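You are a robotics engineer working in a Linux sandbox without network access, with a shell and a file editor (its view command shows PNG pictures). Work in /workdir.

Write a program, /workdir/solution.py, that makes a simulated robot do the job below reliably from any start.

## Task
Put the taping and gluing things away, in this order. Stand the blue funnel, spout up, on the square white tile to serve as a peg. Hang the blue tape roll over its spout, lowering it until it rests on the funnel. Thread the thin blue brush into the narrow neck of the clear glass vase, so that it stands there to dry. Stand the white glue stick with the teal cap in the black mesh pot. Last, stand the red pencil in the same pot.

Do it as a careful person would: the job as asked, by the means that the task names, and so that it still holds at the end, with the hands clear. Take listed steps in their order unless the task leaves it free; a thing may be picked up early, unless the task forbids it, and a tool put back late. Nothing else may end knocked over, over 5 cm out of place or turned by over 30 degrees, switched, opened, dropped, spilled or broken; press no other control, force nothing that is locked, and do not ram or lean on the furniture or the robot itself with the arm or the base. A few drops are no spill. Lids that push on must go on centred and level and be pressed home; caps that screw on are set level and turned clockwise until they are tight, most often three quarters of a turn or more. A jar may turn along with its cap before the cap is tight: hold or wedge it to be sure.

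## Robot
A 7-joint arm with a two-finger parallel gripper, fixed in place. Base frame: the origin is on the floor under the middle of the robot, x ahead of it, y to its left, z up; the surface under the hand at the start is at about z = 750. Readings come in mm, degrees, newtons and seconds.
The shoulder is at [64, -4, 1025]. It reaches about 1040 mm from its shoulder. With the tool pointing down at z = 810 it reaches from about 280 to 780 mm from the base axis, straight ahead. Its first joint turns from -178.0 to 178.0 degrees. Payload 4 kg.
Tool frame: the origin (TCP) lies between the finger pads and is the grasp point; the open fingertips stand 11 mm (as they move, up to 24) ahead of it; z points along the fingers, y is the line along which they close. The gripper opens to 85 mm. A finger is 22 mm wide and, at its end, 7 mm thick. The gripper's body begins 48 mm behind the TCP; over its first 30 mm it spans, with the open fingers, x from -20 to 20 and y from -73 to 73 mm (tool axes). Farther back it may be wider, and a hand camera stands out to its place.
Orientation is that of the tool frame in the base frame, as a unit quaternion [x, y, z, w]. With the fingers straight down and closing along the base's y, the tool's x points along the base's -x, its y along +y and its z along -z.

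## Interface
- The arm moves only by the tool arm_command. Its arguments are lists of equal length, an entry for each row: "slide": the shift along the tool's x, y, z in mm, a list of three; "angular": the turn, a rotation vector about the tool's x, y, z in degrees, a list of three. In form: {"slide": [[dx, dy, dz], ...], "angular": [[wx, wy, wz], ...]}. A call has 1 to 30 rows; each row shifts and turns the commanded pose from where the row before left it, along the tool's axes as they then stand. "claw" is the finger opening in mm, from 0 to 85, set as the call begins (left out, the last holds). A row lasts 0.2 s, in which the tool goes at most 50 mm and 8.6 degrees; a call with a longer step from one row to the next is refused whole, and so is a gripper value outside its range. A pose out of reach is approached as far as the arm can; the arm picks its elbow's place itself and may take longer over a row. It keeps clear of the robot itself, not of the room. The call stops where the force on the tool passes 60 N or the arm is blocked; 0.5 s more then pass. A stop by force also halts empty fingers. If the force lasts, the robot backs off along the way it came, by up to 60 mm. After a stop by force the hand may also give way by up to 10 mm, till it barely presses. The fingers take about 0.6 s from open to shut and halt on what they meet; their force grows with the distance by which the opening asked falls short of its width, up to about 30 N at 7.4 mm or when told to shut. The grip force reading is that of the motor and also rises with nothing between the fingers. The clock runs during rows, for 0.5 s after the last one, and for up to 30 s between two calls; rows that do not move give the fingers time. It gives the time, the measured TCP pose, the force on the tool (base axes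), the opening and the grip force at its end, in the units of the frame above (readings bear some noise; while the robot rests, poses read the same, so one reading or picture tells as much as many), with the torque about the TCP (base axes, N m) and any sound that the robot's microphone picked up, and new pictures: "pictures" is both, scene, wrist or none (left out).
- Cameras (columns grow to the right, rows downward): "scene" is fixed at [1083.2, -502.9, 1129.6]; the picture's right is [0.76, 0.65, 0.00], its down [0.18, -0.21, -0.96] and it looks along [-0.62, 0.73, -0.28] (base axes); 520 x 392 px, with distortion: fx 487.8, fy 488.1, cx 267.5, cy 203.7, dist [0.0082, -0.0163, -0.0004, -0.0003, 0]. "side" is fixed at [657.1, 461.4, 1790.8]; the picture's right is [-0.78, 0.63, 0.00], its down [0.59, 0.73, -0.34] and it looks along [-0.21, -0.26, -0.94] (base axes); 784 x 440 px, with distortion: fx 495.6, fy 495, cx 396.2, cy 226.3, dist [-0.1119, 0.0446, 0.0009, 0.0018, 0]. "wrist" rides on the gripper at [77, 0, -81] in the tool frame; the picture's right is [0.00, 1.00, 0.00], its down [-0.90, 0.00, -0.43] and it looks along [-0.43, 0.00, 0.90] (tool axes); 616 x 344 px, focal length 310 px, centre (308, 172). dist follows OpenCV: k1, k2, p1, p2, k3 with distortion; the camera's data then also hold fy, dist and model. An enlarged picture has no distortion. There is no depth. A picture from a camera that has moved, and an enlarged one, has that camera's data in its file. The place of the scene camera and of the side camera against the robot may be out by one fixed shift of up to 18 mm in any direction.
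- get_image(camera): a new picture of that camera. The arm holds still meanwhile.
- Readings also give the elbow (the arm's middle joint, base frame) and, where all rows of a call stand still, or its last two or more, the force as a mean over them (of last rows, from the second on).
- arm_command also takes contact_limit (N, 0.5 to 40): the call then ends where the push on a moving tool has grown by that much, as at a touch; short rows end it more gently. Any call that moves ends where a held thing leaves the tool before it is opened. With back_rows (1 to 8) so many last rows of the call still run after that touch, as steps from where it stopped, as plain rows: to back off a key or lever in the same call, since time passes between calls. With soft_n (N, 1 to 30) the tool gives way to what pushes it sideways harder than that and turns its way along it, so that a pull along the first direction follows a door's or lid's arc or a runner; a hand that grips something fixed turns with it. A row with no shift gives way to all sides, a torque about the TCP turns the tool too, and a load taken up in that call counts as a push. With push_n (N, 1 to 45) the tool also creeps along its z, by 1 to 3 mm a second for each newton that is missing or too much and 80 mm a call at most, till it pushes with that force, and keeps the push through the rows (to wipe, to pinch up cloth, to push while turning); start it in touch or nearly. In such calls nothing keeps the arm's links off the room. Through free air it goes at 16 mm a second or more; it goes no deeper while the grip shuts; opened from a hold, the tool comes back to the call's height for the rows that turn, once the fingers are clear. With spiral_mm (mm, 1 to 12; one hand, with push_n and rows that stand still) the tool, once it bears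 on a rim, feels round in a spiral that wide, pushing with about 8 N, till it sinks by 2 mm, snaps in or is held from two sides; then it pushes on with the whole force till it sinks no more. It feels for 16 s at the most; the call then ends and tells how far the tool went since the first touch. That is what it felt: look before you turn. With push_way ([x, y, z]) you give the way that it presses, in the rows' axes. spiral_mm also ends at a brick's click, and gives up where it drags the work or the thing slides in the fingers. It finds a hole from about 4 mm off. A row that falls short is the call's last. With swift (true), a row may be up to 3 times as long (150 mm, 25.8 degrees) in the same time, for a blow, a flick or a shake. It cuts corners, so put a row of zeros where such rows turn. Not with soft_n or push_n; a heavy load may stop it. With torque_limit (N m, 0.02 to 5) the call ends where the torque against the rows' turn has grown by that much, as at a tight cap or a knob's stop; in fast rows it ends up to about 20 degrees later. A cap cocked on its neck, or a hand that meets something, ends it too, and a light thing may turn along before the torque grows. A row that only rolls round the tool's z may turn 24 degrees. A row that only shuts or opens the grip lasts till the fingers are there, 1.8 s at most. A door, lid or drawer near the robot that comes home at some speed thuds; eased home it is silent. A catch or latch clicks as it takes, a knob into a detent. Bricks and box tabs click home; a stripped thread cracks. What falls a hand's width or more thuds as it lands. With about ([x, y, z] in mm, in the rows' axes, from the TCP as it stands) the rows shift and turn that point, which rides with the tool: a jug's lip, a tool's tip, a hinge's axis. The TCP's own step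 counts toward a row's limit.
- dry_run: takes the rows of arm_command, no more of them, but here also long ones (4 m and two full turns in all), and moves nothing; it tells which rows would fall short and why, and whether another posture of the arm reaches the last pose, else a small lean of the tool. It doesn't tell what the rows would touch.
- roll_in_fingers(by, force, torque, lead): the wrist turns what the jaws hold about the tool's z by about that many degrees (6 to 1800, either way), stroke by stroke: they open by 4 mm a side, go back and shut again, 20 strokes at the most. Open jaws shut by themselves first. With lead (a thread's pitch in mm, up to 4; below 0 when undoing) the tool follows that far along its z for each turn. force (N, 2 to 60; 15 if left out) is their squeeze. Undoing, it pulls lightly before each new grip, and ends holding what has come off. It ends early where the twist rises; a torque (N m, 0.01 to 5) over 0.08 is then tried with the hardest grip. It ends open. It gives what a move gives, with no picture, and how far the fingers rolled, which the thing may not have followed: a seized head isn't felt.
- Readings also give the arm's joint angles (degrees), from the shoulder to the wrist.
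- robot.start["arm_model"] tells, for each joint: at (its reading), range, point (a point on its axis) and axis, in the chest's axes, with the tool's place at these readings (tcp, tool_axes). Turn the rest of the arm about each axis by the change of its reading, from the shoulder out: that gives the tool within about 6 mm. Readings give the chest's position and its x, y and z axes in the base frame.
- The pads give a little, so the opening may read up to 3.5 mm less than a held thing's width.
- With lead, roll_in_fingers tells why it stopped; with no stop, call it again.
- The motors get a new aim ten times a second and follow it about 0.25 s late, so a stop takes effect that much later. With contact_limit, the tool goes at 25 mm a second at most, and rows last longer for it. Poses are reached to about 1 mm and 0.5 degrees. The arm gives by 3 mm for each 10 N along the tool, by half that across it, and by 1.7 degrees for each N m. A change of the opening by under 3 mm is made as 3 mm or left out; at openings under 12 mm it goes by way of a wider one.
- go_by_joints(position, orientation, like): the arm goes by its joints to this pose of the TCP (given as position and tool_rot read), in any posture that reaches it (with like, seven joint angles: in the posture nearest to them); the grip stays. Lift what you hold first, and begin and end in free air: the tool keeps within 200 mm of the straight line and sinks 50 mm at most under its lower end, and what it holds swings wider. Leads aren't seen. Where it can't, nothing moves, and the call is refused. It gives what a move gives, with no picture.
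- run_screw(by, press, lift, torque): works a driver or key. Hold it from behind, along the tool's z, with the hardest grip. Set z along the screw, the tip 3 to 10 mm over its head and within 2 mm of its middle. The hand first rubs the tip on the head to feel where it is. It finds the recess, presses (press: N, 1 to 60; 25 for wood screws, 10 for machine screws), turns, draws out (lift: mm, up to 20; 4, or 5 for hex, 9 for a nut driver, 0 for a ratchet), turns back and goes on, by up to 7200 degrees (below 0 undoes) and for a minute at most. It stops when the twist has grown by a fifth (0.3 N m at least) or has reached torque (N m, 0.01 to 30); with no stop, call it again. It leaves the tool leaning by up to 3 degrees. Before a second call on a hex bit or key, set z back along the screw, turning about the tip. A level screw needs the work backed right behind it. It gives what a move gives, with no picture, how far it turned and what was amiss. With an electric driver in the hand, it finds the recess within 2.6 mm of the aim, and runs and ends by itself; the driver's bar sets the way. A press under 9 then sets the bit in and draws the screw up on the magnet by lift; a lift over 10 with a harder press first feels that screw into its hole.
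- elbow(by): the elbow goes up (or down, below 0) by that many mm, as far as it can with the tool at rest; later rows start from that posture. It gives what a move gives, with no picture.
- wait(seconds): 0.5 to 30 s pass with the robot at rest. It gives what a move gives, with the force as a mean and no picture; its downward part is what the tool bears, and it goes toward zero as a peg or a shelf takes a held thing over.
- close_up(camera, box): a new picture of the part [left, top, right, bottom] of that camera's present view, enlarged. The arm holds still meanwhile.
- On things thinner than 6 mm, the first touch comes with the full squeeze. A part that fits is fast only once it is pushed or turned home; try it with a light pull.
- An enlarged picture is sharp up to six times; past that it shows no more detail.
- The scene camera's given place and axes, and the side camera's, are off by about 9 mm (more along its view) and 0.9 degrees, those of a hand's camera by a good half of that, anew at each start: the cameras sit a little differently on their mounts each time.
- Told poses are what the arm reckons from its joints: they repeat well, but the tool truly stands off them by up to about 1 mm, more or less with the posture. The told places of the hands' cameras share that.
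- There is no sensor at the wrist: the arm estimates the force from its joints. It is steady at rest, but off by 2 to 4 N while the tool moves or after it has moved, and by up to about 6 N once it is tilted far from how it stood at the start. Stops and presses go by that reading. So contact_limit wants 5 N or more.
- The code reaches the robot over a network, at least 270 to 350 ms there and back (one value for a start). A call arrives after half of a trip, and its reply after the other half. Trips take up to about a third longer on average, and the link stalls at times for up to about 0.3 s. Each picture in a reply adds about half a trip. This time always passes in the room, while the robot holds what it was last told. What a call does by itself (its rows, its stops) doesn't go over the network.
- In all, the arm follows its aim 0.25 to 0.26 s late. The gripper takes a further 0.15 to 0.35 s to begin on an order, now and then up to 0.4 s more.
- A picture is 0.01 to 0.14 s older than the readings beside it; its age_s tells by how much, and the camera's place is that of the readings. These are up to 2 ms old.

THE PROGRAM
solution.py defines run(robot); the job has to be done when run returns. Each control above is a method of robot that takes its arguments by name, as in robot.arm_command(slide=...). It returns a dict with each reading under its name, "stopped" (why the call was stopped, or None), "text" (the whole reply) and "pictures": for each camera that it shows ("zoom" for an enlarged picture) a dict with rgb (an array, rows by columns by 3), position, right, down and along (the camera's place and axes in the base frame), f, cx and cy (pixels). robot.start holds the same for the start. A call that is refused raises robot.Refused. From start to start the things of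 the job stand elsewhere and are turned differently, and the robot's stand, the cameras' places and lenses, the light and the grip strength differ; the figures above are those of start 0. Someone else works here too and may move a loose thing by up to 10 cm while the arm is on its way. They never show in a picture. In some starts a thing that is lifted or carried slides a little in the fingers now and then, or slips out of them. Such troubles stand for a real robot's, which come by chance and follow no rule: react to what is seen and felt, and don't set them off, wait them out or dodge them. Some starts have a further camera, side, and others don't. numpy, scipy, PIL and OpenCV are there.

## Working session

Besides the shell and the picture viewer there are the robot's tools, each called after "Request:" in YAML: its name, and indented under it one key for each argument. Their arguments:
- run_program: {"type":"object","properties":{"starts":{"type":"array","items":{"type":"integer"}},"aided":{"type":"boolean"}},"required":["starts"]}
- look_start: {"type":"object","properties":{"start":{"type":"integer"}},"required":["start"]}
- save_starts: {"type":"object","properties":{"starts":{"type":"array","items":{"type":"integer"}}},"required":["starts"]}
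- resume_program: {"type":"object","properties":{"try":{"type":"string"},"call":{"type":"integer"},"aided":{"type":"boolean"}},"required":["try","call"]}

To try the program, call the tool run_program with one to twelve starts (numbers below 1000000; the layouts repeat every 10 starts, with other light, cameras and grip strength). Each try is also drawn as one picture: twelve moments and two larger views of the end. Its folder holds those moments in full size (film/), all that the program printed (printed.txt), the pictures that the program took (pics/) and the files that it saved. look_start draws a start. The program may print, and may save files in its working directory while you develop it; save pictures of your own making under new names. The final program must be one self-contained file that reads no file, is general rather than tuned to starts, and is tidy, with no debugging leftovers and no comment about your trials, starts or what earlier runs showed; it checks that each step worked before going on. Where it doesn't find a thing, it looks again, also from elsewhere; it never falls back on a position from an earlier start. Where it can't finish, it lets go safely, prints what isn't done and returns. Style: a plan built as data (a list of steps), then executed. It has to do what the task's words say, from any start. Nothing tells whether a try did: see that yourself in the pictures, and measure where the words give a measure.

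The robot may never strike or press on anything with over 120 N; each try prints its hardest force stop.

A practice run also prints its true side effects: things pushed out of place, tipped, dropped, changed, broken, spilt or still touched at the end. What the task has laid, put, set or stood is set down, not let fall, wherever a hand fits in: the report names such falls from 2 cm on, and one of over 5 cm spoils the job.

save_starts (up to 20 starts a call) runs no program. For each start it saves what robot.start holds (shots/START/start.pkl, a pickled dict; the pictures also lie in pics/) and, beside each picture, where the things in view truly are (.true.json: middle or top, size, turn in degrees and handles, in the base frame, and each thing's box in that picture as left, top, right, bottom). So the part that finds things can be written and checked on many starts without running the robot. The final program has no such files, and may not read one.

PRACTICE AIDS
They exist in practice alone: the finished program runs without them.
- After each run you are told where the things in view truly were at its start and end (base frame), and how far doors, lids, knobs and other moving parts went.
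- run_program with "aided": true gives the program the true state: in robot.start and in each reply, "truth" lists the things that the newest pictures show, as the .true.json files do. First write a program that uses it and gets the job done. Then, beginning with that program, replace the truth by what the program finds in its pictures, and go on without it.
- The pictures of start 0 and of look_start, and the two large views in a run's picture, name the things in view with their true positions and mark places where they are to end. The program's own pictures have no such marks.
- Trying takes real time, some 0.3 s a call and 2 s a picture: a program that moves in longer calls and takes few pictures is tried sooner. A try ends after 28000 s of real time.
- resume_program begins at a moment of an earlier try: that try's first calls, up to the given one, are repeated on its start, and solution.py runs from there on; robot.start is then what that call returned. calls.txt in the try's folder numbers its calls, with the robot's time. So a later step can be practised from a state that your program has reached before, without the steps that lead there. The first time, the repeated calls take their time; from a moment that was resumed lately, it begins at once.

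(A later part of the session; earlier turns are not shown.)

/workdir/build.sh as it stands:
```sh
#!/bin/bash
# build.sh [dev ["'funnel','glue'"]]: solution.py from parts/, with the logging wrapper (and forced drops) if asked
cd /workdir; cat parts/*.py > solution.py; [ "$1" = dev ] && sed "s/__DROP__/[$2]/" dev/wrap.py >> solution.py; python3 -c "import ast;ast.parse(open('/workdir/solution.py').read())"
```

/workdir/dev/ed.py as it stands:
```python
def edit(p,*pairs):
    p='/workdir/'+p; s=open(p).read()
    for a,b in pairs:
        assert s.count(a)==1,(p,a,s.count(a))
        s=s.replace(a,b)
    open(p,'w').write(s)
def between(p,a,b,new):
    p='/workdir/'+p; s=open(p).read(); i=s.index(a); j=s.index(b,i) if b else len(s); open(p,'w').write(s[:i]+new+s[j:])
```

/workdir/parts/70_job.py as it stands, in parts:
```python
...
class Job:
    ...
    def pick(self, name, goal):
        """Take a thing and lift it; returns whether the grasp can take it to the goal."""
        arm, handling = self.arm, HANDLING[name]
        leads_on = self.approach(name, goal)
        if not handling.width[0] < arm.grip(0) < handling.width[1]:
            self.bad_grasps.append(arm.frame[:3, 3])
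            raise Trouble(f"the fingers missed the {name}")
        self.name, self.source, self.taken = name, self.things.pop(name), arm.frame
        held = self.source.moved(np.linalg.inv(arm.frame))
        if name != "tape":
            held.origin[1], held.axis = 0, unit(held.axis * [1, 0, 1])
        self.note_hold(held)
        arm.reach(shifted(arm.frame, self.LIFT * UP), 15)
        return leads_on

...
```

```bash
cd /workdir; cat parts/10_geometry.py parts/30_motion.py
```

```text
"""Put the taping and gluing things away.

The hand camera is calibrated on the table top, every thing is found by matching
its known shape to the pictures, and the steps of PLAN are carried out in order,
each one checked by a fresh look. Units are millimetres, degrees and newtons.
"""
from contextlib import suppress
from dataclasses import dataclass, field
from itertools import product

import cv2
import numpy as np
from scipy.optimize import least_squares
from scipy.spatial.transform import Rotation

UP = np.array([0.0, 0.0, 1.0])
TABLE = 750.0


class Trouble(Exception):
    """A try at a step has failed; the step may be tried again."""


class Lost(Trouble):
    """A thing isn't found, even by a search of the whole table."""


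# ---------------------------------------------------------------- geometry

def unit(v):
    v = np.asarray(v, float)
    return v / np.maximum(np.linalg.norm(v, axis=-1, keepdims=True), 1e-9)


def heading(angle):
    """Level unit vector(s) at a compass angle."""
    a = np.radians(angle)
    return np.stack([np.cos(a), np.sin(a), np.zeros_like(a)], -1)


def azimuth(v):
    return np.degrees(np.arctan2(v[..., 1], v[..., 0]))


def angle_between(a, b):
    return np.degrees(np.arccos(np.clip(np.sum(unit(a) * unit(b), -1), -1, 1)))


def level_distance(a, b):
    return float(np.hypot(*(np.asarray(a) - b)[:2]))


def turn(axis, angle):
    """Rotation matrices about one axis."""
    x, y, z = unit(axis)
    k = np.array([[0, -z, y], [z, 0, -x], [-y, x, 0]])
    a = np.radians(np.asarray(angle, float))[..., None, None]
    return np.eye(3) + np.sin(a) * k + (1 - np.cos(a)) * (k @ k)


def pointing(yaw, pitch=0.0, roll=0.0):
    """Tool pointing down with its camera on the side `yaw`.

    A positive pitch swings the fingers toward that side, which puts the camera
    on top; roll leans the tool about the level line toward that side.
    """
    return turn(UP, yaw) @ turn([1, 0, 0], roll) @ turn([0, 1, 0], -pitch) @ np.diag([1.0, -1, -1])


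def pose(position, rotation):
    out = np.eye(4)
    out[:3, :3], out[:3, 3] = rotation, position
    return out


def shifted(frame, by):
    return pose(frame[:3, 3] + by, frame[:3, :3])


def apply(frame, points):
    return points @ np.swapaxes(frame[..., :3, :3], -1, -2) + (
        frame[..., :3, 3] if np.ndim(points) == 1 else frame[..., None, :3, 3])


def turn_between(a, b):
    """Rotation vector (degrees, in a's axes) that leads from pose a to pose b."""
    return Rotation.from_matrix(a[:3, :3].T @ b[:3, :3]).as_rotvec(degrees=True)


def straight(a, b, step=40.0, angle=8.0):
    """Poses along the straight way from a to b, both included."""
    shift, spin = b[:3, 3] - a[:3, 3], turn_between(a, b)
    count = int(max(1, np.ceil(np.linalg.norm(shift) / step), np.ceil(np.linalg.norm(spin) / angle)))
    return np.array([pose(a[:3, 3] + s * shift,
                          a[:3, :3] @ Rotation.from_rotvec(s * spin, degrees=True).as_matrix())
                     for s in np.linspace(0, 1, count + 1)])


# ---------------------------------------------------------------- motion

NO_LOAD = np.zeros((0, 5))


@dataclass
class Way:
    """Tool poses to be run through in a straight line, and the posture to begin them in."""
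    frames: np.ndarray
    joints: np.ndarray
    cost: float
    index: int


class Arm:
    """Moves the arm among the known things without touching them."""

    POSTURES = list(product((0, -25, 25, -50, 50, -75, 75), (1, -1)))

    def __init__(self, robot, things):
        self.robot, self.things = robot, things
        self.reply = robot.start
        self.model = Kinematics(robot.start)
        self.load, self.least_opening = NO_LOAD, 0.0

    @property
    def frame(self):
        return pose(self.reply["position"], Rotation.from_quat(self.reply["tool_rot"]).as_matrix())

    @property
    def joints(self):
        return np.array(self.reply["joint angles"], float)

    @property
    def opening(self):
        return self.reply["width"]

    def clearance(self, q, hand, handled=()):
        """Least gap between the arm and the table or the things on it; fingers may come near `handled` things."""
        centres, radii, heights = self.model.balls(q, hand)
        gap = (centres[..., 2] - TABLE - heights).min(-1) + 15
        for name, thing in self.things.items():
            gaps = thing.distance(centres) - radii
            gap = np.minimum(gap, (gaps[..., heights > 25] + 10 if name in handled else gaps).min(-1))
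        return gap

    def in_the_way(self, q, hand, eye, points):
        """Whether the arm hides the points (one for each posture) from a camera."""
        centres, radii, _ = self.model.balls(q, hand)
        sight = (points - eye)[:, None]
        share = np.clip(np.sum((centres - eye) * sight, -1) / np.sum(sight ** 2, -1), 0, 1)
        return (np.linalg.norm(eye + share[..., None] * sight - centres, axis=-1) < radii + 15).any(-1)

    def rate(self, options, opening, handled=(), extra=0.0, shown=None):
        """For each option (a row of poses), its best Way; the cost is infinite where there is none.

        `shown` is a camera's place and points of the tool frame that it should see at the first pose.
        """
        options = np.asarray(options)
        hand, effort, costs, firsts = hand_balls(opening), 0.1 if len(self.load) else 0.04, [], []
        for twist, side in self.POSTURES:
            q = self.model.inverse(options, twist, side)
            slack = self.model.slack(q).min(-1)
            good = (slack > 2) & (np.abs(np.diff(q, axis=1)).max((1, 2), initial=0) < 60)
            gap = np.full(len(q), -1.0)
            if good.any():
                gap[good] = self.clearance(q[good], hand, handled).min(-1)
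                if len(self.load):
                    gap[good] = np.minimum(gap[good], self.clearance(q[good, 0], self.load))
            cost = (0.12 * np.maximum(20 - slack, 0) ** 2 + 0.06 * np.maximum(30 - gap, 0) ** 2
                    + 0.1 * abs(twist) + effort * (np.abs(q[:, 0] - self.joints).max(-1)
                                                   + 100 * (side * self.joints[5] < 0)) + extra)
            for point in shown[1] if shown else ():
                cost = cost + 40 * self.in_the_way(q[:, 0], hand, shown[0], apply(options[:, 0], point))
            costs.append(np.where(gap > 2, cost, np.inf))
            firsts.append(q[:, 0])
        best = np.argmin(costs, 0)
        return [Way(options[i], firsts[b][i], costs[b][i], i) for i, b in enumerate(best)]

    def choose(self, options, opening, handled=(), extra=0.0, shown=None):
        way = min(self.rate(options, opening, handled, extra, shown), key=lambda w: w.cost)
        if not np.isfinite(way.cost):
            raise Trouble("no clear posture reaches the place")
        return way

    def check_load(self):
        if len(self.load) and self.opening < self.least_opening:
            raise Trouble("it slipped out of the fingers")

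    def follow(self, frames, **options):
        """Run through the poses; returns why the arm stopped, or None."""
        for first in range(0, len(frames), 30):
            part = [self.frame, *frames[first:first + 30]]
            slide = [(a[:3, :3].T @ (b[:3, 3] - a[:3, 3])).tolist() for a, b in zip(part, part[1:])]
            angular = [turn_between(a, b).tolist() for a, b in zip(part, part[1:])]
            try:
                self.reply = self.robot.arm_command(slide=slide, angular=angular, **options)
            except self.robot.Refused as refusal:
                raise Trouble(f"a move was refused: {refusal}") from refusal
            self.check_load()
            if self.reply["stopped"]:
                return self.reply["stopped"]
        return None

    def line(self, goal, step=35.0, **options):
        return self.follow(straight(self.frame, goal, step, 7.0)[1:], **options)

    def reach(self, goal, step=35.0):
        """Go straight to a pose, and make sure of having got there."""
        for allowed in (1.5, 2.0, 3.0, 6.0):
            stopped = self.line(goal, step)
            if stopped:
                raise Trouble(f"the arm stopped: {stopped}")
            if np.linalg.norm(self.frame[:3, 3] - goal[:3, 3]) < allowed:
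                return
        raise Trouble("the arm fell short")

    def lower(self, goal, slow=12.0, limit=6.0):
        """Go straight toward a pose, its last part slowly, until a touch; returns the way that is left."""
        def left():
            return float(np.linalg.norm(goal[:3, 3] - self.frame[:3, 3]))

        stopped = None
        if left() > slow + 3:
            near = shifted(goal, slow * unit(self.frame[:3, 3] - goal[:3, 3]))
            stopped = self.line(near, 5.0, contact_limit=limit + 2)
        if not stopped:
            stopped = self.line(goal, 1.2, contact_limit=limit)
        return left()

    def grip(self, opening):
        self.reply = self.robot.arm_command(slide=[[0, 0, 0]], angular=[[0, 0, 0]], claw=float(min(opening, 85)))
        return self.opening

    def posture_along(self, frames, first, last):
        """Joint angles along a straight way between two postures, or None if the arm can't follow it."""
        side = np.sign(last[5])
        q = self.model.inverse(frames, np.linspace(first[2], last[2], len(frames)), side)
        smooth = np.abs(np.diff([first, *q, last], axis=0)).max() < 25
        return q if smooth and self.model.slack(q).min() > 0 else None

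    def raised(self, frame, q, lift):
        """The pose raised by `lift`, drawn in toward the shoulder where the reach asks for it."""
        inward = -heading(azimuth(frame[:3, 3] - self.model.shoulder))
        for pull in (0, 0.3, 0.6) if lift else ():
            frames = straight(frame, shifted(frame, lift * (UP + pull * inward)), 20)
            path = self.model.inverse(frames, q[2], np.sign(q[5]))
            if self.posture_along(frames, q, path[-1]) is not None:
                return frames[-1], path
        return (None, None) if lift else (frame, q[None])

    def route(self, goal, joints):
        """The lowest clear route to a posture: up, across (straight or by joints), and down."""
        hand = np.vstack([hand_balls(self.opening), self.load])
        ends = self.clearance(np.array([self.joints, joints]), hand)
        lifts, routes = (0, 30, 70, 120, 180, 250), []
        ups = [self.raised(self.frame, self.joints, lift) for lift in lifts]
        downs = [self.raised(goal, joints, lift) for lift in lifts]
        for (lift_a, (a, up)), (lift_b, (b, down)) in product(zip(lifts, ups), zip(lifts, downs)):
            if a is None or b is None:
                continue
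            sweep = np.linspace(up[-1], down[-1], int(np.abs(up[-1] - down[-1]).max() / 2) + 2)
            for by_joints, across in ((False, self.posture_along(straight(a, b, 15, 4), up[-1], down[-1])),
                                      (True, sweep)):
                if across is not None:
                    gaps = self.clearance(across, hand)
                    gap_ends = self.clearance(np.vstack([up, down]), hand).min()
                    if gaps.min() > min(ends.min() - 2, 8) and gap_ends > min(ends.min() - 2, 5):
                        share = np.linspace(0, 1, len(across))
                        wanted = np.minimum(35, np.minimum(ends[0] + 60 * share, ends[1] + 60 * (1 - share)))
                        cost = lift_a + lift_b + 150 * by_joints + 12 * max((wanted - gaps).max(), 0)
                        routes.append((cost, a, b, across if by_joints else None))
        if not routes:
            raise Trouble("no clear route")
        return min(routes, key=lambda r: r[0])[1:]

    def swing(self, joints, goal):
        """Go by the joints to the pose `goal` in that posture; a leg that is refused is made shorter."""
        leg = 70.0
        for _ in range(36):
            rest = joints - self.joints
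            legs = int(np.abs(rest).max() / leg) + 1
            q = self.joints + rest / legs
            frame = goal if legs == 1 else self.model.forward(q)[0]
            try:
                self.reply = self.robot.go_by_joints(
                    position=frame[:3, 3].tolist(), like=q.tolist(),
                    orientation=Rotation.from_matrix(frame[:3, :3]).as_quat().tolist())
            except self.robot.Refused:
                leg = np.abs(rest).max() / legs / 1.9
                if leg < 2:
                    break
                continue
            self.check_load()
            if self.reply["stopped"]:
                raise Trouble(f"the arm stopped: {self.reply['stopped']}")
            if legs == 1:
                return
            leg = min(2 * leg, 70)
        raise Trouble("the arm found no way by its joints")

    def travel(self, way):
        """Go through free air to the first pose of a Way, in its posture."""
        goal = way.frames[0]
        above_here, above_goal, sweep = self.route(goal, way.joints)
        if level_distance(above_here[:3, 3], self.frame[:3, 3]) + above_here[2, 3] - self.frame[2, 3] > 5:
            self.reach(above_here)
        if sweep is None:
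            self.line(above_goal)
        else:
            self.swing(sweep[-1], above_goal)
        wanted = self.model.inverse(above_goal, way.joints[2], np.sign(way.joints[5]))
        if np.abs(self.joints - wanted).max() > 12:
            self.swing(wanted, above_goal)
        if np.linalg.norm(self.frame[:3, 3] - goal[:3, 3]) > 1.5:
            self.reach(goal)
```

```bash
cd /workdir; python - <<'E'
exec(open('dev/ed.py').read())
edit('parts/70_job.py',("""        self.name, self.source, self.taken = name, self.things.pop(name), arm.frame
""","""        self.bad_grasps.clear()
        self.name, self.source, self.taken = name, self.things.pop(name), arm.frame
"""))
E
cat parts/40_view.py parts/60_eyes.py
```

```text
# ---------------------------------------------------------------- pictures

def hand_boxes(opening):
    """Corners of boxes, in the tool frame, that cover the fingers and their links."""
    half, tip = opening / 2, finger_reach(opening)
    spans = [(13, half - 1, half + 15, tip - 40, tip + 2), (16, half - 1, half + 36, tip - 60, tip - 36),
             (22, 0, 76, -62, tip - 56)]
    return [np.array(list(product((-x, x), (side * y0, side * y1), (z0, z1))), float)
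            for x, y0, y1, z0, z1 in spans for side in (-1, 1)]


def ramp(x, low, high):
    return np.clip((x - low) / (high - low), 0, 1)


def colour_map(rgb, name):
    """How well each pixel fits a colour, from 0 to 1."""
    r, g, b = np.moveaxis(np.log(rgb.astype(np.float32) + 8), -1, 0)
    tint, bright = np.hypot(r - g, b - g), rgb.max(-1).astype(np.float32)
    grey, brightest = ramp(tint, 0.3, 0.16), max(float(np.percentile(bright, 98)), 140)
    return {"blue": ramp(b - r, 0.18, 0.42) * ramp(b - g, 0.08, 0.22),
            "teal": ramp(g - r, 0.12, 0.32) * ramp(np.abs(b - g), 0.25, 0.12),
            "red": ramp(r - g, 0.45, 0.9),
            "tan": ramp(g - b, 0.15, 0.28) * ramp(r - g, 0.08, 0.16),
            "pale": grey * ramp(bright, 90, 140),
            "white": ramp(tint, 0.5, 0.35) * ramp(bright / brightest, 0.62, 0.8),
            "dark": grey * ramp(bright, 140, 100)}[name]


def edge_map(rgb):
    """Each pixel's edge direction as a double-angle vector: near 1 long on a clear edge, near 0 elsewhere."""
    smooth = cv2.GaussianBlur(np.sqrt(rgb.astype(np.float32)), (0, 0), 0.7)
    gx, gy = (cv2.Scharr(smooth, cv2.CV_32F, dx, 1 - dx) for dx in (1, 0))
    xx, yy, xy = (cv2.GaussianBlur(p.sum(-1), (0, 0), 0.7) for p in (gx * gx, gy * gy, gx * gy))
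    energy = xx + yy
    strength = np.sqrt(energy * cv2.dilate(energy, np.ones((5, 5)))) + 2 * np.median(energy) + 1e-3
    return np.stack([xx - yy, 2 * xy], -1) / strength[..., None]


class View:
    """An undistorted picture with its camera."""

    def __init__(self, picture, tool=None, opening=None):
        self.rgb, self.f = picture["rgb"], picture["f"]
        self.centre = np.array([picture["cx"], picture["cy"]]) - 0.5
        self.told = pose(picture["position"], np.array([picture[k] for k in ("right", "down", "along")]).T)
        self.tool, self.opening = tool, opening
        self.correct(np.eye(4))

    def correct(self, error, gains=1.0):
        """Correct the camera's told pose by `error` (in the camera's axes) and its colours by `gains`."""
        self.camera, self.gains, self.maps = self.told @ error, gains, {}
        self.position = self.camera[:3, 3]
        self.free = np.ones(self.rgb.shape[:2], np.uint8)
        if self.tool is not None:
            for box in hand_boxes(self.opening):
                corners = np.clip(self.project(apply(self.tool, box)), -9999, 9999)
                cv2.fillConvexPoly(self.free, cv2.convexHull(corners.astype(np.int32)), 0)
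        self.free[:2] = self.free[-2:] = self.free[:, :2] = self.free[:, -2:] = 0

    def map(self, name, blur):
        """The edge map or a colour map, blurred by about so many pixels."""
        level = int(np.clip(np.round(2 * np.log2(max(blur, 0.5))), -2, 7))
        if name not in self.maps:
            self.maps[name] = edge_map(self.rgb) if name == "edge" else colour_map(self.rgb * self.gains, name)
        if (name, level) not in self.maps:
            sigma = 2 ** (level / 2)
            gain = np.hypot(1, sigma / 1.5) if name == "edge" else 1
            self.maps[name, level] = np.float32(gain) * cv2.GaussianBlur(self.maps[name], (0, 0), sigma)
        return self.maps[name, level]

    def frames(self, points):
        """Whether the points lie within the picture."""
        pixels = self.project(points)
        return ((pixels > 0) & (pixels < self.free.shape[::-1])).all(-1)

    def sees(self, points):
        """Whether the points lie within the picture and aren't behind the fingers."""
        u, v = np.moveaxis(np.round(self.project(points)).astype(int), -1, 0)
        rows, columns = self.free.shape
        return self.free[np.clip(v, 0, rows - 1), np.clip(u, 0, columns - 1)] > 0

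    def project(self, points):
        local = (points - self.position) @ self.camera[:3, :3]
        return self.centre + self.f * local[..., :2] / np.maximum(local[..., 2:], 1.0)

    def rays(self, pixels):
        """Lines of sight in the camera's axes."""
        flat = (pixels - self.centre) / self.f
        return np.concatenate([flat, np.ones_like(flat[..., :1])], -1)


def on_plane(camera, rays, height):
    rays = rays @ camera[:3, :3].T
    return camera[:3, 3] + rays * ((height - camera[2, 3]) / rays[..., 2:])


def small_pose(x):
    return pose(x[:3], Rotation.from_rotvec(x[3:6], degrees=True).as_matrix())


def white_balance(views, points):
    """The gains that undo a camera's colour cast, from points on something white."""
    colours = []
    for view in views:
        u, v = np.round(view.project(points[view.sees(points)])).astype(int).T
        colours.extend(view.rgb[v, u][view.map("white", 1)[v, u] > 0.5])
    white = np.median(colours, 0) if len(colours) > 20 else np.ones(3)
    return white.mean() / white


def calibrate_hand_camera(views):
    """The hand camera's mounting error, from marks on the table top that show in several views."""
    sift, marks = cv2.SIFT_create(2500, contrastThreshold=0.012, enable_precise_upscale=True), []
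    for view in views:
        smooth = cv2.GaussianBlur(view.rgb, (0, 0), 3).astype(np.float32)
        wood = (smooth[..., 0] > 1.15 * smooth[..., 2]) & (view.free > 0)
        grey = cv2.createCLAHE(3.0, (8, 4)).apply(view.rgb[..., 0].copy())
        keys, looks = sift.detectAndCompute(grey, wood.astype(np.uint8))
        if len(keys) > 10:
            rays = view.rays(np.array([k.pt for k in keys]))
            marks.append((view, rays, looks, on_plane(view.told, rays, TABLE)))
    pairs = []
    for i, (view_a, rays_a, looks_a, at_a) in enumerate(marks):
        for view_b, rays_b, looks_b, at_b in marks[:i]:
            near = np.linalg.norm(at_a[:, None] - at_b, axis=-1) < 45
            found = cv2.BFMatcher().knnMatch(looks_a, looks_b, 2, near.astype(np.uint8))
            good = [m[0] for m in found if len(m) == 2 and m[0].distance < 0.65 * m[1].distance]
            if good:
                pairs.append((view_a.told, rays_a[[m.queryIdx for m in good]],
                              view_b.told, rays_b[[m.trainIdx for m in good]]))
    if not pairs:
        raise Trouble("the pictures have no marks in common")

    def misses(x):
        error = small_pose(x)
        gaps = [(on_plane(a @ error, ra, TABLE) - on_plane(b @ error, rb, TABLE))[:, :2].ravel()
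                for a, ra, b, rb in pairs]
        return np.concatenate([*gaps, x / [8, 8, 8, 1, 1, 1]])

    x = np.zeros(6)
    for scale in (6.0, 2.0, 0.8):
        x = least_squares(misses, x, loss="cauchy", f_scale=scale).x
    return small_pose(x)


# ---------------------------------------------------------------- looking

RODS, HOLDERS = ("brush", "pencil"), ("funnel", "vase", "pot")
# Survey views: bearing from the shoulder, distance, the camera's side against that bearing, pitch.
SURVEY = [(60, 620, -115, 10), (65, 560, 0, 25), (25, 560, 0, 25), (-15, 560, 0, 25),
          (-10, 620, 115, 10), (25, 620, 115, 10)]
WIDER_SURVEY = [(75, 760, 0, 38), (40, 760, 0, 38), (0, 760, 0, 38), (-45, 600, 0, 25), (0, 420, 0, 15),
                (55, 420, 0, 15)]


class Eyes:
    """Finds the things with the hand camera and keeps their places up to date."""

    def __init__(self, robot, arm, things):
        self.robot, self.arm, self.things = robot, arm, things
        self.hand_error, self.hand_gains, self.scene_error, self.scene_gains = np.eye(4), 1.0, np.eye(4), 1.0
        self.tile, self.homes, self.seen_closely = None, {}, set()
        self.scene = View(robot.start["pictures"]["scene"])
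        self.lens = np.linalg.inv(arm.frame) @ View(robot.start["pictures"]["wrist"]).told
        self.base = np.array([*arm.model.shoulder[:2], TABLE])

    def snap(self):
        view = View(self.robot.get_image(camera="wrist")["pictures"]["wrist"], self.arm.frame, self.arm.opening)
        view.correct(self.hand_error, self.hand_gains)
        return view

    def scene_snap(self, points, border):
        """An enlarged picture from the scene camera that holds the points, with a border in mm."""
        pixels = self.scene.project(points)
        pad = border * self.scene.f / np.linalg.norm(points[0] - self.scene.position)
        size = np.array(self.scene.free.shape[::-1])
        low = np.clip(pixels.min(0) - pad, 0, size - 40)
        high = np.clip(pixels.max(0) + pad, low + 40, size)
        reply = self.robot.close_up(camera="scene", box=[int(x) for x in (*low, *high)])
        view = View(reply["pictures"]["zoom"])
        view.correct(self.scene_error, self.scene_gains)
        return view

    def aim(self, point, distance, rotation, toward=(0, 0)):
        """Tool pose that has the point at that distance from the camera, in the picture's direction `toward`."""
        return pose(point - rotation @ apply(self.lens, distance * unit([*toward, 1])), rotation)

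    def sweep(self, stations):
        views = []
        for bearing, distance, side, pitch in stations:
            frame = self.aim(self.base + distance * heading(bearing), 430, pointing(bearing + side, pitch))
            try:
                self.arm.travel(self.arm.choose([[frame]], self.arm.opening))
            except Trouble:
                continue
            views.append(self.snap())
        return views

    def look_at(self, point, distance=260.0, slant=15.0, unlike=None):
        """A view of a point from about `slant` degrees off the vertical, and from another side than a given view."""
        beside_load = -0.45 if len(self.arm.load) and self.arm.load[:, 1].mean() > 0 else 0.45
        toward = (0, -0.1) if self.arm.opening > 60 else (beside_load, -0.2)
        frames = np.array([self.aim(point, distance, pointing(*angles), toward) for angles in
                           product(range(0, 360, 20), (-10, 5, 20, 35, 50, 65), (-20, 0, 20))])
        sights = apply(frames, self.lens[:3, 3]) - point
        extra = 0.04 * (angle_between(sights, UP) - slant) ** 2
        if unlike:
            extra += 0.3 * np.maximum(35 - angle_between(sights, unlike.position - point), 0) ** 2
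        self.arm.travel(self.arm.choose(frames[:, None], self.arm.opening, extra=extra))
        return self.snap()

    def ground(self, places):
        """The places, set on the table or on the tile."""
        places = np.array(places, float)
        places[..., 2] = TABLE + (Tile.THICKNESS * (self.tile.margin(places) > -5) if self.tile else 0)
        return places

    def search(self, name, views, places, share=1.0):
        """The best fit of a thing on the places, or None if it lacks that share of the score of a true match."""
        shape, places = SHAPES[name], self.ground(places)
        fits = [find_standing(shape, views, places)] if name not in RODS else []
        if not fits or fits[0].score < shape.enough + 0.12:
            fits += [find_lying(views, places, *rest) for rest in RESTS.get(name, ())]
        best = max(fits, key=lambda t: t.score - t.shape.enough + 0.03 * (t.axis[2] == 1))
        return best if best.score > share * best.shape.enough else None

    def seek(self, name, views):
        """A place on the whole table that is worth a close look; a holder can't be where another bulky thing is."""
        places = patch(self.base, 920, 3.0)
        bearing = azimuth(places - self.base)
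        free = (np.linalg.norm(places - self.base, axis=1) > 200) & (bearing > -70) & (bearing < 120)
        for other, thing in self.things.items():
            if name in ("vase", "pot") and other != name and thing.shape.radius > 30:
                free &= np.linalg.norm((places - thing.middle)[:, :2], axis=1) > 45
        return self.search(name, views, places[free], 0.87)

    def survey(self):
        """Calibrate both cameras and note where everything is."""
        views = self.sweep(SURVEY)
        self.hand_error = calibrate_hand_camera(views)
        for view in views:
            view.correct(self.hand_error)
        for stations in ([], WIDER_SURVEY):
            views += self.sweep(stations)
            if not self.tile:
                self.note_tile(views)
            for name in SHAPES:
                thing = self.things.get(name) or self.seek(name, views)
                if thing:
                    self.things[name] = thing
            if self.tile and len(self.things) == len(SHAPES):
                break
        for name, thing in list(self.things.items()):
            if thing.score < thing.shape.enough + 0.17:
                with suppress(Trouble):
                    self.locate(name)
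        self.homes = {name: self.ground(thing.middle) for name, thing in self.things.items()}
        self.calibrate_scene()

    def note_tile(self, views):
        """Seek the tile on the whole table, and balance the cameras' colours on it."""
        tile = find_tile(views, self.base + [350, 200, 0], 650)
        self.tile = tile if tile.score > Tile.ENOUGH else None
        if self.tile:
            white = patch(tile.centre, 70, 7.0)
            self.hand_gains, self.scene_gains = white_balance(views, white), white_balance([self.scene], white)
            for view in views:
                view.correct(self.hand_error, self.hand_gains)

    def seen_shift(self, thing, view, reach):
        """The thing as a view shows it, if it may be shifted across the line of sight."""
        sight = unit(thing.middle - view.position)
        across = np.array([unit(np.cross(sight, UP)), np.cross(sight, unit(np.cross(sight, UP)))])
        origins = thing.origin + patch(np.zeros(3), reach, 1.5)[:, :2] @ across
        best = origins[np.argmax(thing.shape.score([view], origins, thing.axis, 1.0))]
        return refine(Thing(thing.shape, best, thing.axis), [view], across, coarse=0.8)

    def calibrate_scene(self):
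        """Correct the scene camera's pose by the things that the hand camera has located."""
        points, rays = [], []
        for thing in self.things.values():
            if self.scene.sees(thing.middle):
                view = self.scene_snap(thing.ends, thing.shape.radius + 50)
                seen = self.seen_shift(thing, view, 55)
                if seen.score > 0.8 * thing.shape.enough:
                    points.append(thing.middle)
                    rays.append(unit(view.rays(view.project(seen.middle))))

        def misses(x):
            local = apply(np.linalg.inv(self.scene.told @ small_pose(x)), np.reshape(points, (-1, 3)))
            return np.append(np.cross(local, np.reshape(rays, (-1, 3))), x / [20, 20, 20, 1, 1, 1])

        x = np.zeros(6)
        for scale in (20.0, 5.0, 1.5):
            x = least_squares(misses, x, loss="cauchy", f_scale=scale).x
        self.scene_error = small_pose(x)
        self.scene.correct(self.scene_error)

    def spot(self, name, view, radius=150):
        """Update a thing's place from a view of where it last was; None if it isn't thereabouts.

        Once it has been seen closely, it has in doubt stayed there, and a holder then counts as seen
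        even if what it holds hides part of it.
        """
        known = self.things[name]
        thing = self.search(name, [view], patch(known.middle, radius, 3.0))
        if name in self.seen_closely:
            stayed = refine(known, [view], LEVEL, [] if known.upright else [UP], coarse=1.6)
            if thing and stayed.score > thing.score - 0.06 and stayed.shift_from(thing) > 12:
                thing = stayed
            elif not thing and name in HOLDERS and stayed.score > 0.7 * known.shape.enough:
                thing = stayed
        if thing:
            self.things[name] = thing
        return thing

    def locate(self, name):
        """Look closely at a thing, and search for it if it isn't where it last was."""
        for stations in ([], SURVEY, WIDER_SURVEY):
            if stations:
                self.seen_closely.discard(name)
                thing = self.seek(name, self.sweep(stations))
            else:
                thing = self.things.get(name)
            if not thing:
                continue
            self.things[name] = thing
            for distance, slant in ((270, 15), (430, 20), (280, 25)):
                last = self.things[name].middle
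                thing = self.spot(name, self.look_at(last, distance, slant), 150 if distance < 300 else 330)
                if thing and distance < 300 and np.linalg.norm(thing.middle - last) < 40:
                    self.seen_closely.add(name)
                    return thing
        raise Lost(f"the {name} can't be found")

    def locate_tile(self):
        """Look at the tile, and search for it if it isn't where it last was."""
        tile = self.tile and find_tile([self.look_at(self.tile.centre, 400, 5)], self.tile.centre, 130)
        if tile and tile.score > Tile.ENOUGH:
            self.tile = tile
        else:
            self.note_tile(self.sweep(SURVEY + WIDER_SURVEY))
        if not self.tile:
            raise Lost("the tile can't be found")
        return self.tile

    def still_there(self, name):
        """Whether the scene camera shows a standing thing at its known place, rather than anywhere near it."""
        thing = self.things[name]
        if not self.scene.sees(thing.middle):
            return False
        view = self.scene_snap(thing.ends, thing.shape.radius + 60)
        seen = self.seen_shift(thing, view, 60)
        return seen.score > 0.6 * thing.shape.enough and np.linalg.norm(seen.origin - thing.origin) < 5
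```

```bash
cd /workdir; cat parts/20_kin.py parts/50_shapes.py
```

```text
# ---------------------------------------------------------------- the arm's model

def finger_reach(opening):
    """How far the fingertips stand ahead of the TCP."""
    return 24.0 - 13.0 * (opening / 85.0) ** 2.4


def tip_corners(opening):
    """The fingertips' outer corners, in the tool frame."""
    return np.array(list(product((-11, 11), (-opening / 2 - 7, opening / 2 + 7), [finger_reach(opening)])))


def hand_balls(opening):
    """Balls (x, y, z, radius, height needed over the table) that cover the hand."""
    half, tip = opening / 2, finger_reach(opening)
    balls = [(0, 0, -65, 23, 45), (0, 25, -85, 23, 45), (0, -25, -85, 23, 45),
             (0, 0, -122, 40, 65), (-42, 0, -103, 25, 48), (60, 0, -113, 15, 40),
             (82, 0, -101, 24, 48), (58, 22, -152, 28, 55), (58, -22, -152, 28, 55)]
    balls += [(0, 0, z, 44, 80) for z in (-165, -205, -245)] + [(0, 0, -305, 58, 100)]
    for side in (-1, 1):
        balls += [(x, side * (half + 6), tip - back, 8, -99) for x in (-5, 5) for back in (7, 19, 31)]
        balls += [(0, side * (half + 14), tip - 48, 17, 20), (0, side * (37 + 0.5 * half), -42, 18, 30),
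                  (0, side * (51 + 0.2 * half), -68, 20, 40)]
    return np.array(balls, float)


class Kinematics:
    """Forward and inverse kinematics of the shoulder-elbow-wrist arm.

    A posture is fixed by the upper arm's twist (joint 3) and the side to which
    the wrist bends (the sign of joint 6).
    """

    def __init__(self, start):
        model = start["arm_model"]
        self.chest = np.array(start["chest position"], float)
        self.at, self.axes = np.array(model["at"]), np.array(model["axis"])
        self.points = np.array(model["point"]) + self.chest
        self.range = np.array(model["range"])
        self.tool = pose(np.array(model["tcp"]) + self.chest, np.array(model["tool_axes"]).T)
        self.upright, joints = self.forward(np.zeros(7))
        self.shoulder = np.array([*joints[0, :2], joints[1, 2]])
        self.upper, self.fore = joints[3, 2] - joints[1, 2], joints[5, 2] - joints[3, 2]
        self.hand = self.upright[2, 3] - joints[5, 2]

    def forward(self, q):
        """Tool pose(s) and the places of the seven joints."""
        frame, joints = np.broadcast_to(np.eye(4), q.shape[:-1] + (4, 4)), []
        for i, (axis, point) in enumerate(zip(self.axes, self.points)):
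            joints.append(apply(frame, point))
            link = np.zeros(frame.shape)
            link[..., :3, :3] = turn(axis, q[..., i] - self.at[i])
            link[..., :3, 3], link[..., 3, 3] = point - link[..., :3, :3] @ point, 1
            frame = frame @ link
        return frame @ self.tool, np.stack(joints, -2)

    def inverse(self, frames, twist, side):
        """Joint angles for the poses; out of reach, the elbow comes out straight."""
        wrist = frames[..., :3, 3] - self.hand * frames[..., :3, 2] - self.shoulder
        twist = np.broadcast_to(np.radians(twist), wrist.shape[:-1])
        for last in (False, True):
            span = np.sum(wrist ** 2, -1) - self.upper ** 2 - self.fore ** 2
            elbow = np.arccos(np.clip(span / (2 * self.upper * self.fore), -1, 1))
            x, y = self.fore * np.sin(elbow) * np.cos(twist), -self.fore * np.sin(elbow) * np.sin(twist)
            z = self.upper + self.fore * np.cos(elbow)
            lean = np.arccos(np.clip(wrist[..., 2] / np.hypot(x, z), -1, 1)) - np.arctan2(x, z)
            pan = np.arctan2(wrist[..., 1], wrist[..., 0]) - np.arctan2(y, x * np.cos(lean) + z * np.sin(lean))
            arm = np.degrees([pan, lean, twist, elbow])
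            forearm = turn(UP, arm[0]) @ turn([0, 1, 0], arm[1]) @ turn(-UP, arm[2]) @ turn([0, 1, 0], arm[3])
            m = np.swapaxes(forearm, -1, -2) @ frames[..., :3, :3] @ self.upright[:3, :3].T
            rest = np.degrees([-np.arctan2(side * m[..., 1, 2], side * m[..., 0, 2]),
                               side * np.arccos(np.clip(m[..., 2, 2], -1, 1)),
                               -np.arctan2(side * m[..., 2, 1], -side * m[..., 2, 0])])
            q = np.stack([*arm, *rest], -1)
            if not last:
                miss = frames[..., :3, 3] - self.forward(q)[0][..., :3, 3]
                wrist = wrist + miss * (elbow > 0)[..., None]
        return q

    def slack(self, q):
        """Degrees left to the nearest joint limit, stretched elbow or straight wrist."""
        room = np.minimum(q - self.range[:, 0], self.range[:, 1] - q)
        room[..., 0] = np.minimum(room[..., 0], 135 - np.abs(q[..., 0]))
        room[..., 3] = np.minimum(room[..., 3], q[..., 3] - 6)
        return np.minimum(room.min(-1), np.abs(q[..., 5]) - 8)

    def balls(self, q, hand):
        """Centres of the hand's balls and of balls along the arm, with radii and heights needed."""
        frames, joints = self.forward(q)
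        arm = [joints[..., a, :] + s * (joints[..., a + 2, :] - joints[..., a, :])
               for a, shares in ((1, (0.6, 0.8)), (3, (0.0, 0.2, 0.4, 0.6, 0.8))) for s in shares]
        centres = np.concatenate([apply(frames, hand[:, :3]), np.stack(arm, -2)], -2)
        return centres, np.append(hand[:, 3], [60] * 7), np.append(hand[:, 4], [150] * 7)


# ---------------------------------------------------------------- shapes
# All loose things are round about an axis. A shape is a list of probes, each a
# place on it where a picture should show an edge or a colour (or, with a negative
# weight, should not): (what, weight, radius, height, angle, slope, outward).
# The angle counts from the side that faces the camera. A probe with a slope lies
# on the outline. With `outward` set it shows only where a wall of that slope does.

def ring(what, radius, height, weight=1.0, count=16, outward=np.nan):
    return [(what, weight, radius, height, a, np.nan, outward)
            for a in (np.arange(count) + 0.5) * 2 * np.pi / count]


def outline(what, profile, count, weight=1.0, beyond=0.0):
    radii, heights = np.array(profile, float).T
    at = heights[0] + (np.arange(count) + 0.5) / count * (heights[-1] - heights[0])
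    slopes = np.interp(at + 0.5, heights, radii) - np.interp(at - 0.5, heights, radii)
    return [(what, weight, np.interp(z, heights, radii) + beyond, z, side, slope, np.nan)
            for z, slope in zip(at, slopes) for side in (-1, 1)]


def spine(what, low, high, count, weight=1.0, radius=0.0):
    return [(what, weight, radius, z, 0, np.nan, 0 if radius else np.nan)
            for z in low + (np.arange(count) + 0.5) / count * (high - low)]


class Shape:
    def __init__(self, solid, probes, mark, enough):
        """`solid` lists cylinders (radius, from, to); `mark` is a colour and where on the axis it shows;
        `enough` is the least score of a true match."""
        self.solid, self.mark, self.enough = solid, mark, enough
        self.length, self.radius = solid[-1][2], max(s[0] for s in solid)
        self.groups = {what: np.array([p[1:] for p in probes if p[0] == what], np.float32).T
                       for what in dict.fromkeys(p[0] for p in probes)}
        self.weight = sum(max(p[1], 0) for p in probes)

    def evidence(self, view, origins, axes, blur):
        """Summed evidence, and summed weight of the probes in sight, for poses of the shape in one view."""
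        origin = ((origins - view.position) @ view.camera[:3, :3]).astype(np.float32)[:, None]
        axis = (axes @ view.camera[:3, :3]).astype(np.float32)[:, None]
        rise = -np.sum(origin * axis, -1)
        front = -origin - rise[..., None] * axis
        apart = np.maximum(np.linalg.norm(front, axis=-1), 1e-3)
        front = front / apart[..., None]
        flank = np.cross(axis, front)
        pixels = blur * view.f / np.median(np.linalg.norm(origin + axis * self.length / 2, axis=-1))
        total, seen = 0, 0
        for what, (weight, radius, height, angle, slope, outward) in self.groups.items():
            rim = np.isnan(slope)
            lean = np.nan_to_num(slope)
            cos = np.where(rim, np.cos(angle), (radius + lean * (rise - height)) / apart)
            sin = np.where(rim, np.sin(angle), angle * np.sqrt(np.maximum(1 - cos ** 2, 0)))
            turned_away = apart * cos - radius - outward * (rise - height) < 0
            hidden = (np.abs(cos) > 1) | (turned_away & ((rise > 0) | (height > 15)))
            spoke = cos[..., None] * front + sin[..., None] * flank
            point = origin + radius[:, None] * spoke + height[:, None] * axis
            flat = point[..., :2] / np.maximum(point[..., 2:], 1)
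            where = (view.centre + view.f * flat).astype(np.float32)
            shown = cv2.remap(view.free, where, None, cv2.INTER_NEAREST) * ~hidden
            value = cv2.remap(view.map(what, pixels), where, None, cv2.INTER_LINEAR)
            if what == "edge":
                along = np.where(rim[:, None], cos[..., None] * flank - sin[..., None] * front,
                                 lean[:, None] * spoke + axis)
                x, y = np.moveaxis(along[..., :2] - flat * along[..., 2:], -1, 0)
                value = -(value[..., 0] * (x * x - y * y) + value[..., 1] * 2 * x * y) / (x * x + y * y + 1e-6)
            total = total + (value * shown) @ weight
            seen = seen + shown @ np.maximum(weight, 0)
        return total, seen

    def score(self, views, origins, axes, blur):
        """How well each pose fits the views: about 0 by chance, 1 at the most."""
        axes = np.broadcast_to(axes, origins.shape)
        total, seen = np.zeros(len(origins)), np.full(len(origins), 0.25 * self.weight)
        for view in views:
            ends = origins[:, None] + axes[:, None] * (self.length * np.array([0.1, 0.5, 0.9]))[:, None]
            near = np.flatnonzero(view.frames(ends).any(1) | (len(origins) < 700))
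            for part in np.split(near, np.arange(4000, len(near), 4000)) if len(near) else ():
                more, weight = self.evidence(view, origins[part], axes[part], blur)
                total[part] += more
                seen[part] += weight
        return total / seen


CONE = [(55, 8), (9, 71)]
SPOUT = [(8.4, 73), (6, 124)]
HANDLE = [(1.3, 0), (2.4, 30), (3.2, 60), (4, 100), (4.7, 135), (4.4, 150), (3.7, 165)]
FLASK = [(34.5, 5), (34.5, 20), (33.5, 37), (31, 47), (21, 66), (10.5, 80)]
NECK = [(8.8, 86), (8.5, 132), (11, 146)]
BORE = [(6.3, 86), (6, 132), (8.5, 146)]

SHAPES = {
    "funnel": Shape(
        [(78, 0, 6), (52, 6, 22), (42, 22, 40), (28, 40, 58), (15, 58, 72), (9, 72, 125)],
        ring("edge", 57.5, 5, 1, 24, -0.73) + outline("edge", CONE, 5) + outline("edge", SPOUT, 5)
        + ring("edge", 3.8, 125, 1, 12) + ring("blue", 50, 15, 0.7, 12, -0.73) + ring("blue", 25, 49, 0.7, 8, -0.73)
        + spine("blue", 80, 120, 4, 1, 7) + ring("blue", 66, 0, -0.5, 12, -0.73), ("blue", 50), 0.45),
    "tape": Shape(
        [(56, 0, 25)],
        ring("edge", 56, 25, 0.7, 20) + ring("edge", 41, 25, 1, 20) + ring("edge", 38, 25, 0.7, 20)
        + ring("edge", 56, 0, 0.7, 20, 0) + ring("blue", 48.5, 25, 1.5, 16) + ring("blue", 36, 25, -0.5), None, 0.42),
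    "pot": Shape(
        [(40, 0, 98)],
        ring("edge", 40, 96, 1, 24) + ring("edge", 37.5, 98, 0.7, 24) + ring("edge", 40, 7, 0.8, 20)
        + outline("edge", [(39, 10), (39, 88)], 5, 0.7) + ring("dark", 38.7, 96, 0.7) + ring("dark", 24, 3, 0.7, 10)
        + ring("dark", 50, 0, -0.7, 12, 0), None, 0.38),
    "vase": Shape(
        [(35, 0, 55), (26, 55, 80), (13, 80, 150)],
        ring("edge", 12.2, 149.5, 0.75, 20) + ring("dark", 11, 149, 1.5, 12) + ring("dark", 17, 149, -1, 12)
        + ring("edge", 32.3, 41, 0.7, 20) + ring("edge", 32.5, 10.5, 0.25, 16) + ring("edge", 34.3, 2, 0.7, 20, 0)
        + outline("edge", FLASK, 7, 0.8) + outline("edge", NECK, 6, 0.4) + outline("edge", BORE, 6, 1.6)
        + outline("edge", [(14, 86), (14, 132)], 6, -0.9), None, 0.25),
    "glue": Shape(
        [(12.5, 0, 97)],
        outline("edge", [(12.3, 2), (12.3, 92)], 7) + ring("edge", 12.4, 94, 1, 12) + ring("edge", 12.5, 59, 1, 8, 0)
        + ring("edge", 12.3, 0, 0.7, 8, 0) + ring("teal", 7, 90, 0.6, 6) + spine("teal", 63, 90, 4, 1.5, 12)
        + spine("pale", 24, 56, 4, 1.2, 12) + spine("pale", 2, 12, 2, 1, 12) + ring("teal", 19, 96, -0.4, 8, 0.3),
        ("teal", 80), 0.36),
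    "brush": Shape(
        [(5, 0, 225)],
        outline("edge", HANDLE, 14, 0.6) + outline("edge", [(3, 167), (2.6, 196), (3.5, 205), (1, 225)], 5, 0.5)
        + spine("blue", 1, 165, 24) + outline("blue", HANDLE, 8, -0.6, 5) + spine("blue", -8, -1, 3, -1)
        + spine("blue", 166.5, 174, 3, -1) + spine("blue", 158, 165, 3) + spine("pale", 168, 195, 4, 0.5)
        + spine("tan", 198, 220, 5), ("blue", 120), 0.48),
    "pencil": Shape(
        [(4, 0, 176)],
        outline("edge", [(3.8, 1), (3.8, 160)], 14, 0.6) + outline("edge", [(3.7, 161), (1.3, 174)], 2, 0.6)
        + spine("red", 25, 160, 20, 1.5) + outline("red", [(3.8, 25), (3.8, 160)], 10, -0.75, 4)
        + spine("pale", 11, 23, 4) + spine("red", 11, 23, 4, -1) + spine("tan", 162, 172, 4)
        + spine("red", 162, 172, 4, -1), ("red", 90), 0.48),
}

FUNNEL_ON_ITS_SIDE = Shape(
    SHAPES["funnel"].solid,
    ring("edge", 57.5, 1, 0.6, 24, -0.73) + outline("edge", CONE, 6) + outline("edge", SPOUT, 6, 1.3)
    + spine("blue", 15, 70, 5) + spine("blue", 72, 123, 8, 1.5) + outline("blue", CONE, 4, 0.7, -7)
    + outline("blue", CONE, 4, -1, 9) + outline("blue", [(8, 90), (6, 124)], 4, -1.5, 6)
    + spine("blue", 135, 145, 2, -1.5), ("blue", 50), 0.56)


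def propped(shape, rim, tilts):
    """Ways to stand with one side of the rim on something."""
    return [(shape, 90 - tilt, rim * np.sin(np.radians(tilt))) for tilt in tilts]


# The ways to rest other than upright: the shape, the slope of its axis and the height of its foot over the ground.
RESTS = {"funnel": [(FUNNEL_ON_ITS_SIDE, -22.5, 53), *propped(SHAPES["funnel"], 57, (4, 8, 13))],
         "tape": propped(SHAPES["tape"], 56, (7, 15, 26, 38)),
         "glue": [(SHAPES["glue"], 0, 12.5)],
         "brush": [(SHAPES["brush"], 1, 2.3)],
         "pencil": [(SHAPES["pencil"], 0, 4)]}


@dataclass
class Thing:
    """A shape at a pose: the middle of its foot (or lower end), and its axis."""
    shape: Shape
    origin: np.ndarray
    axis: np.ndarray = field(default_factory=UP.copy)
    score: float = 0.0

    def at(self, height):
        return self.origin + height * self.axis

    @property
    def middle(self):
        return self.at(self.shape.length / 2)

    @property
    def ends(self):
        return np.array([self.origin, self.at(self.shape.length)])

    @property
    def upright(self):
        return self.axis[2] > 0.7

    def moved(self, frame):
        return Thing(self.shape, apply(frame, self.origin), frame[:3, :3] @ self.axis, self.score)

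    def shift_from(self, other):
        return max(map(level_distance, self.ends, other.ends))

    def distance(self, points):
        along = (points - self.origin) @ self.axis
        across = np.linalg.norm(points - self.origin - along[..., None] * self.axis, axis=-1)
        return np.min([np.hypot(np.maximum(across - radius, 0), along - np.clip(along, low, high))
                       for radius, low, high in self.shape.solid], 0)


class Things(dict):
    """The things whose places are known, by name."""

    def __missing__(self, name):
        raise Trouble(f"the {name} hasn't been found")


def refine(thing, views, shifts, spins=(), coarse=3.0, fine=0.2, pivot=None):
    """Best fit near a pose; it may shift along `shifts` and turn about `spins` through a point of its axis."""
    shape, shifts = thing.shape, np.reshape(shifts, (-1, 3))
    pivot = shape.length / 2 if pivot is None else pivot
    lever = max(pivot, shape.length - pivot, shape.radius)
    reach = 2 if len(shifts) + len(spins) < 4 else 1
    grid = np.array(list(product(range(-reach, reach + 1), repeat=len(shifts) + len(spins))), float)
    step, walks = coarse, 0
    while step >= fine:
        spin = step / lever * grid[:, len(shifts):] @ np.reshape(spins, (-1, 3))
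        axes = unit(thing.axis + np.cross(spin, thing.axis))
        origins = thing.at(pivot) + step * grid[:, :len(shifts)] @ shifts - pivot * axes
        scores = shape.score(views, origins, axes, max(0.6 * step, 0.45))
        best = int(np.argmax(scores - 1e-6 * np.abs(grid).sum(1)))
        thing = Thing(shape, origins[best], axes[best], scores[best])
        walks += 1
        if np.abs(grid[best]).max() < reach or walks > 4:
            step, walks = step / 2, 0
    return thing


LEVEL = np.eye(3)[:2]


def patch(centre, radius, step):
    """Level grid of points in a disc."""
    ticks = np.arange(-radius // step, radius // step + 1) * step
    grid = np.stack(np.meshgrid(ticks, ticks, [0.0]), -1).reshape(-1, 3)
    return centre + grid[np.linalg.norm(grid, axis=1) <= radius]


def colour_at(views, points, name, blur):
    """Mean fit to a colour at points in space, over the views that see them."""
    total, count = np.zeros(len(points)), np.full(len(points), 0.3)
    for view in views:
        seen = view.sees(points)
        u, v = np.round(view.project(points[seen])).astype(int).T
        total[seen] += view.map(name, blur * view.f / (view.position[2] - TABLE))[v, u]
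        count += seen
    return total / count


def peaks(origins, scores, count, apart=15.0):
    """Indices of the best-scoring places that lie well apart."""
    scores, found = scores.copy(), []
    for _ in range(min(count, len(scores))):
        found.append(int(np.argmax(scores)))
        scores[np.linalg.norm(origins - origins[found[-1]], axis=1) < apart] = -np.inf
    return found


def find_standing(shape, views, places):
    """The best fit of the shape standing on one of the places."""
    if shape.mark:
        colour = colour_at(views, places + shape.mark[1] * UP, shape.mark[0], 2)
        places = places[np.argsort(-colour)[:6000]]
    scores = shape.score(views, places, UP, 2.0)
    fits = [refine(Thing(shape, places[i]), views, LEVEL, coarse=1.6) for i in peaks(places, scores, 4)]
    return max(fits, key=lambda t: t.score)


def find_lying(views, places, shape, slope, rise):
    """The best fit of the shape lying over one of the places, in one of its ways to rest."""
    colour, height = shape.mark or ("blue", shape.length)
    fat = shape.radius > 20
    places = places[::5 if fat else 1] + (rise + height * np.sin(np.radians(slope))) * UP
    fit = colour_at(views, places, colour, 2 if fat else 1) if shape.mark else colour_at(views, places, colour, 30)
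    if not fat:
        fit = fit - 0.8 * colour_at(views, places, colour, 2.5 * shape.radius)
    places = places[np.argsort(-fit)[:1200 if fat else 700]]
    yaws = np.arange(0, 360, 8.0 if fat else 3.0)
    axes = np.tile(np.cos(np.radians(slope)) * heading(yaws) + np.sin(np.radians(slope)) * UP, (len(places), 1))
    origins = np.repeat(places, len(yaws), 0) - height * axes
    scores = shape.score(views, origins, axes, 3.0 if fat else 2.0)
    fits = [refine(Thing(shape, origins[i], axes[i]), views, LEVEL, [UP]) for i in peaks(origins, scores, 4)]
    return max(fits, key=lambda t: t.score)


def find_inside(shape, views, holder, floor, foot_radius, mouth_radius):
    """The best fit of a long shape standing on the floor of a holder; in doubt, the most upright one."""
    feet = patch(holder.at(floor), foot_radius, 3.0)
    mouths = patch(holder.at(holder.shape.length), mouth_radius, 2.5)
    origins = np.repeat(feet, len(mouths), 0)
    axes = unit(np.tile(mouths, (len(feet), 1)) - origins)
    best = int(np.argmax(shape.score(views, origins, axes, 2.0) - angle_between(axes, UP) / 200))
    return refine(Thing(shape, origins[best], axes[best]), views, LEVEL, LEVEL, 1.0, 0.5)


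@dataclass
class Tile:
    centre: np.ndarray
    yaw: float
    score: float
    HALF, THICKNESS, ENOUGH = 100.0, 8.0, 0.55

    def margin(self, points):
        """How far inside the tile's rim the points lie."""
        local = (points - self.centre) @ turn(UP, self.yaw)
        return self.HALF - np.abs(local[..., :2]).max(-1)


def find_tile(views, centre, radius):
    """The best fit of a white square: white just inside its rim, not white just outside."""
    ticks = np.arange(-radius - 160, radius + 160, 3.0)
    grid = np.stack(np.meshgrid(ticks, ticks, [0.0]), -1)[:, :, 0] + [*centre[:2], TABLE + Tile.THICKNESS]
    white = colour_at(views, grid.reshape(-1, 3), "white", 1).reshape(grid.shape[:2]).astype(np.float32)
    around = np.stack(np.meshgrid(*[np.arange(-53, 54) * 3.0] * 2, [0.0]), -1)[:, :, 0]
    tiles = []
    for yaw in range(0, 90, 3):
        margin = Tile(np.zeros(3), yaw, 0).margin(around)
        inner, outer = (margin > 0) & (margin < 20), (margin < 0) & (margin > -12)
        fit = cv2.filter2D(white, -1, (inner / inner.sum() - outer / outer.sum()).astype(np.float32),
                           borderType=cv2.BORDER_CONSTANT)
        tiles.append(Tile(grid[np.unravel_index(np.argmax(fit), fit.shape)], yaw, float(fit.max())))
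    return max(tiles, key=lambda t: t.score)
```

```bash
cd /workdir; ./build.sh; grep -n "_LOG\|dbg\|open(" solution.py; wc -l solution.py; awk 'length>120' solution.py | wc -l; python -c "import ast;ast.parse(open('solution.py').read())"; python -m pyflakes solution.py 2>&1 | head; cp solution.py dev/solution_clean1.py
```

```text
1569 solution.py
0
python3.13: No module named pyflakes
```

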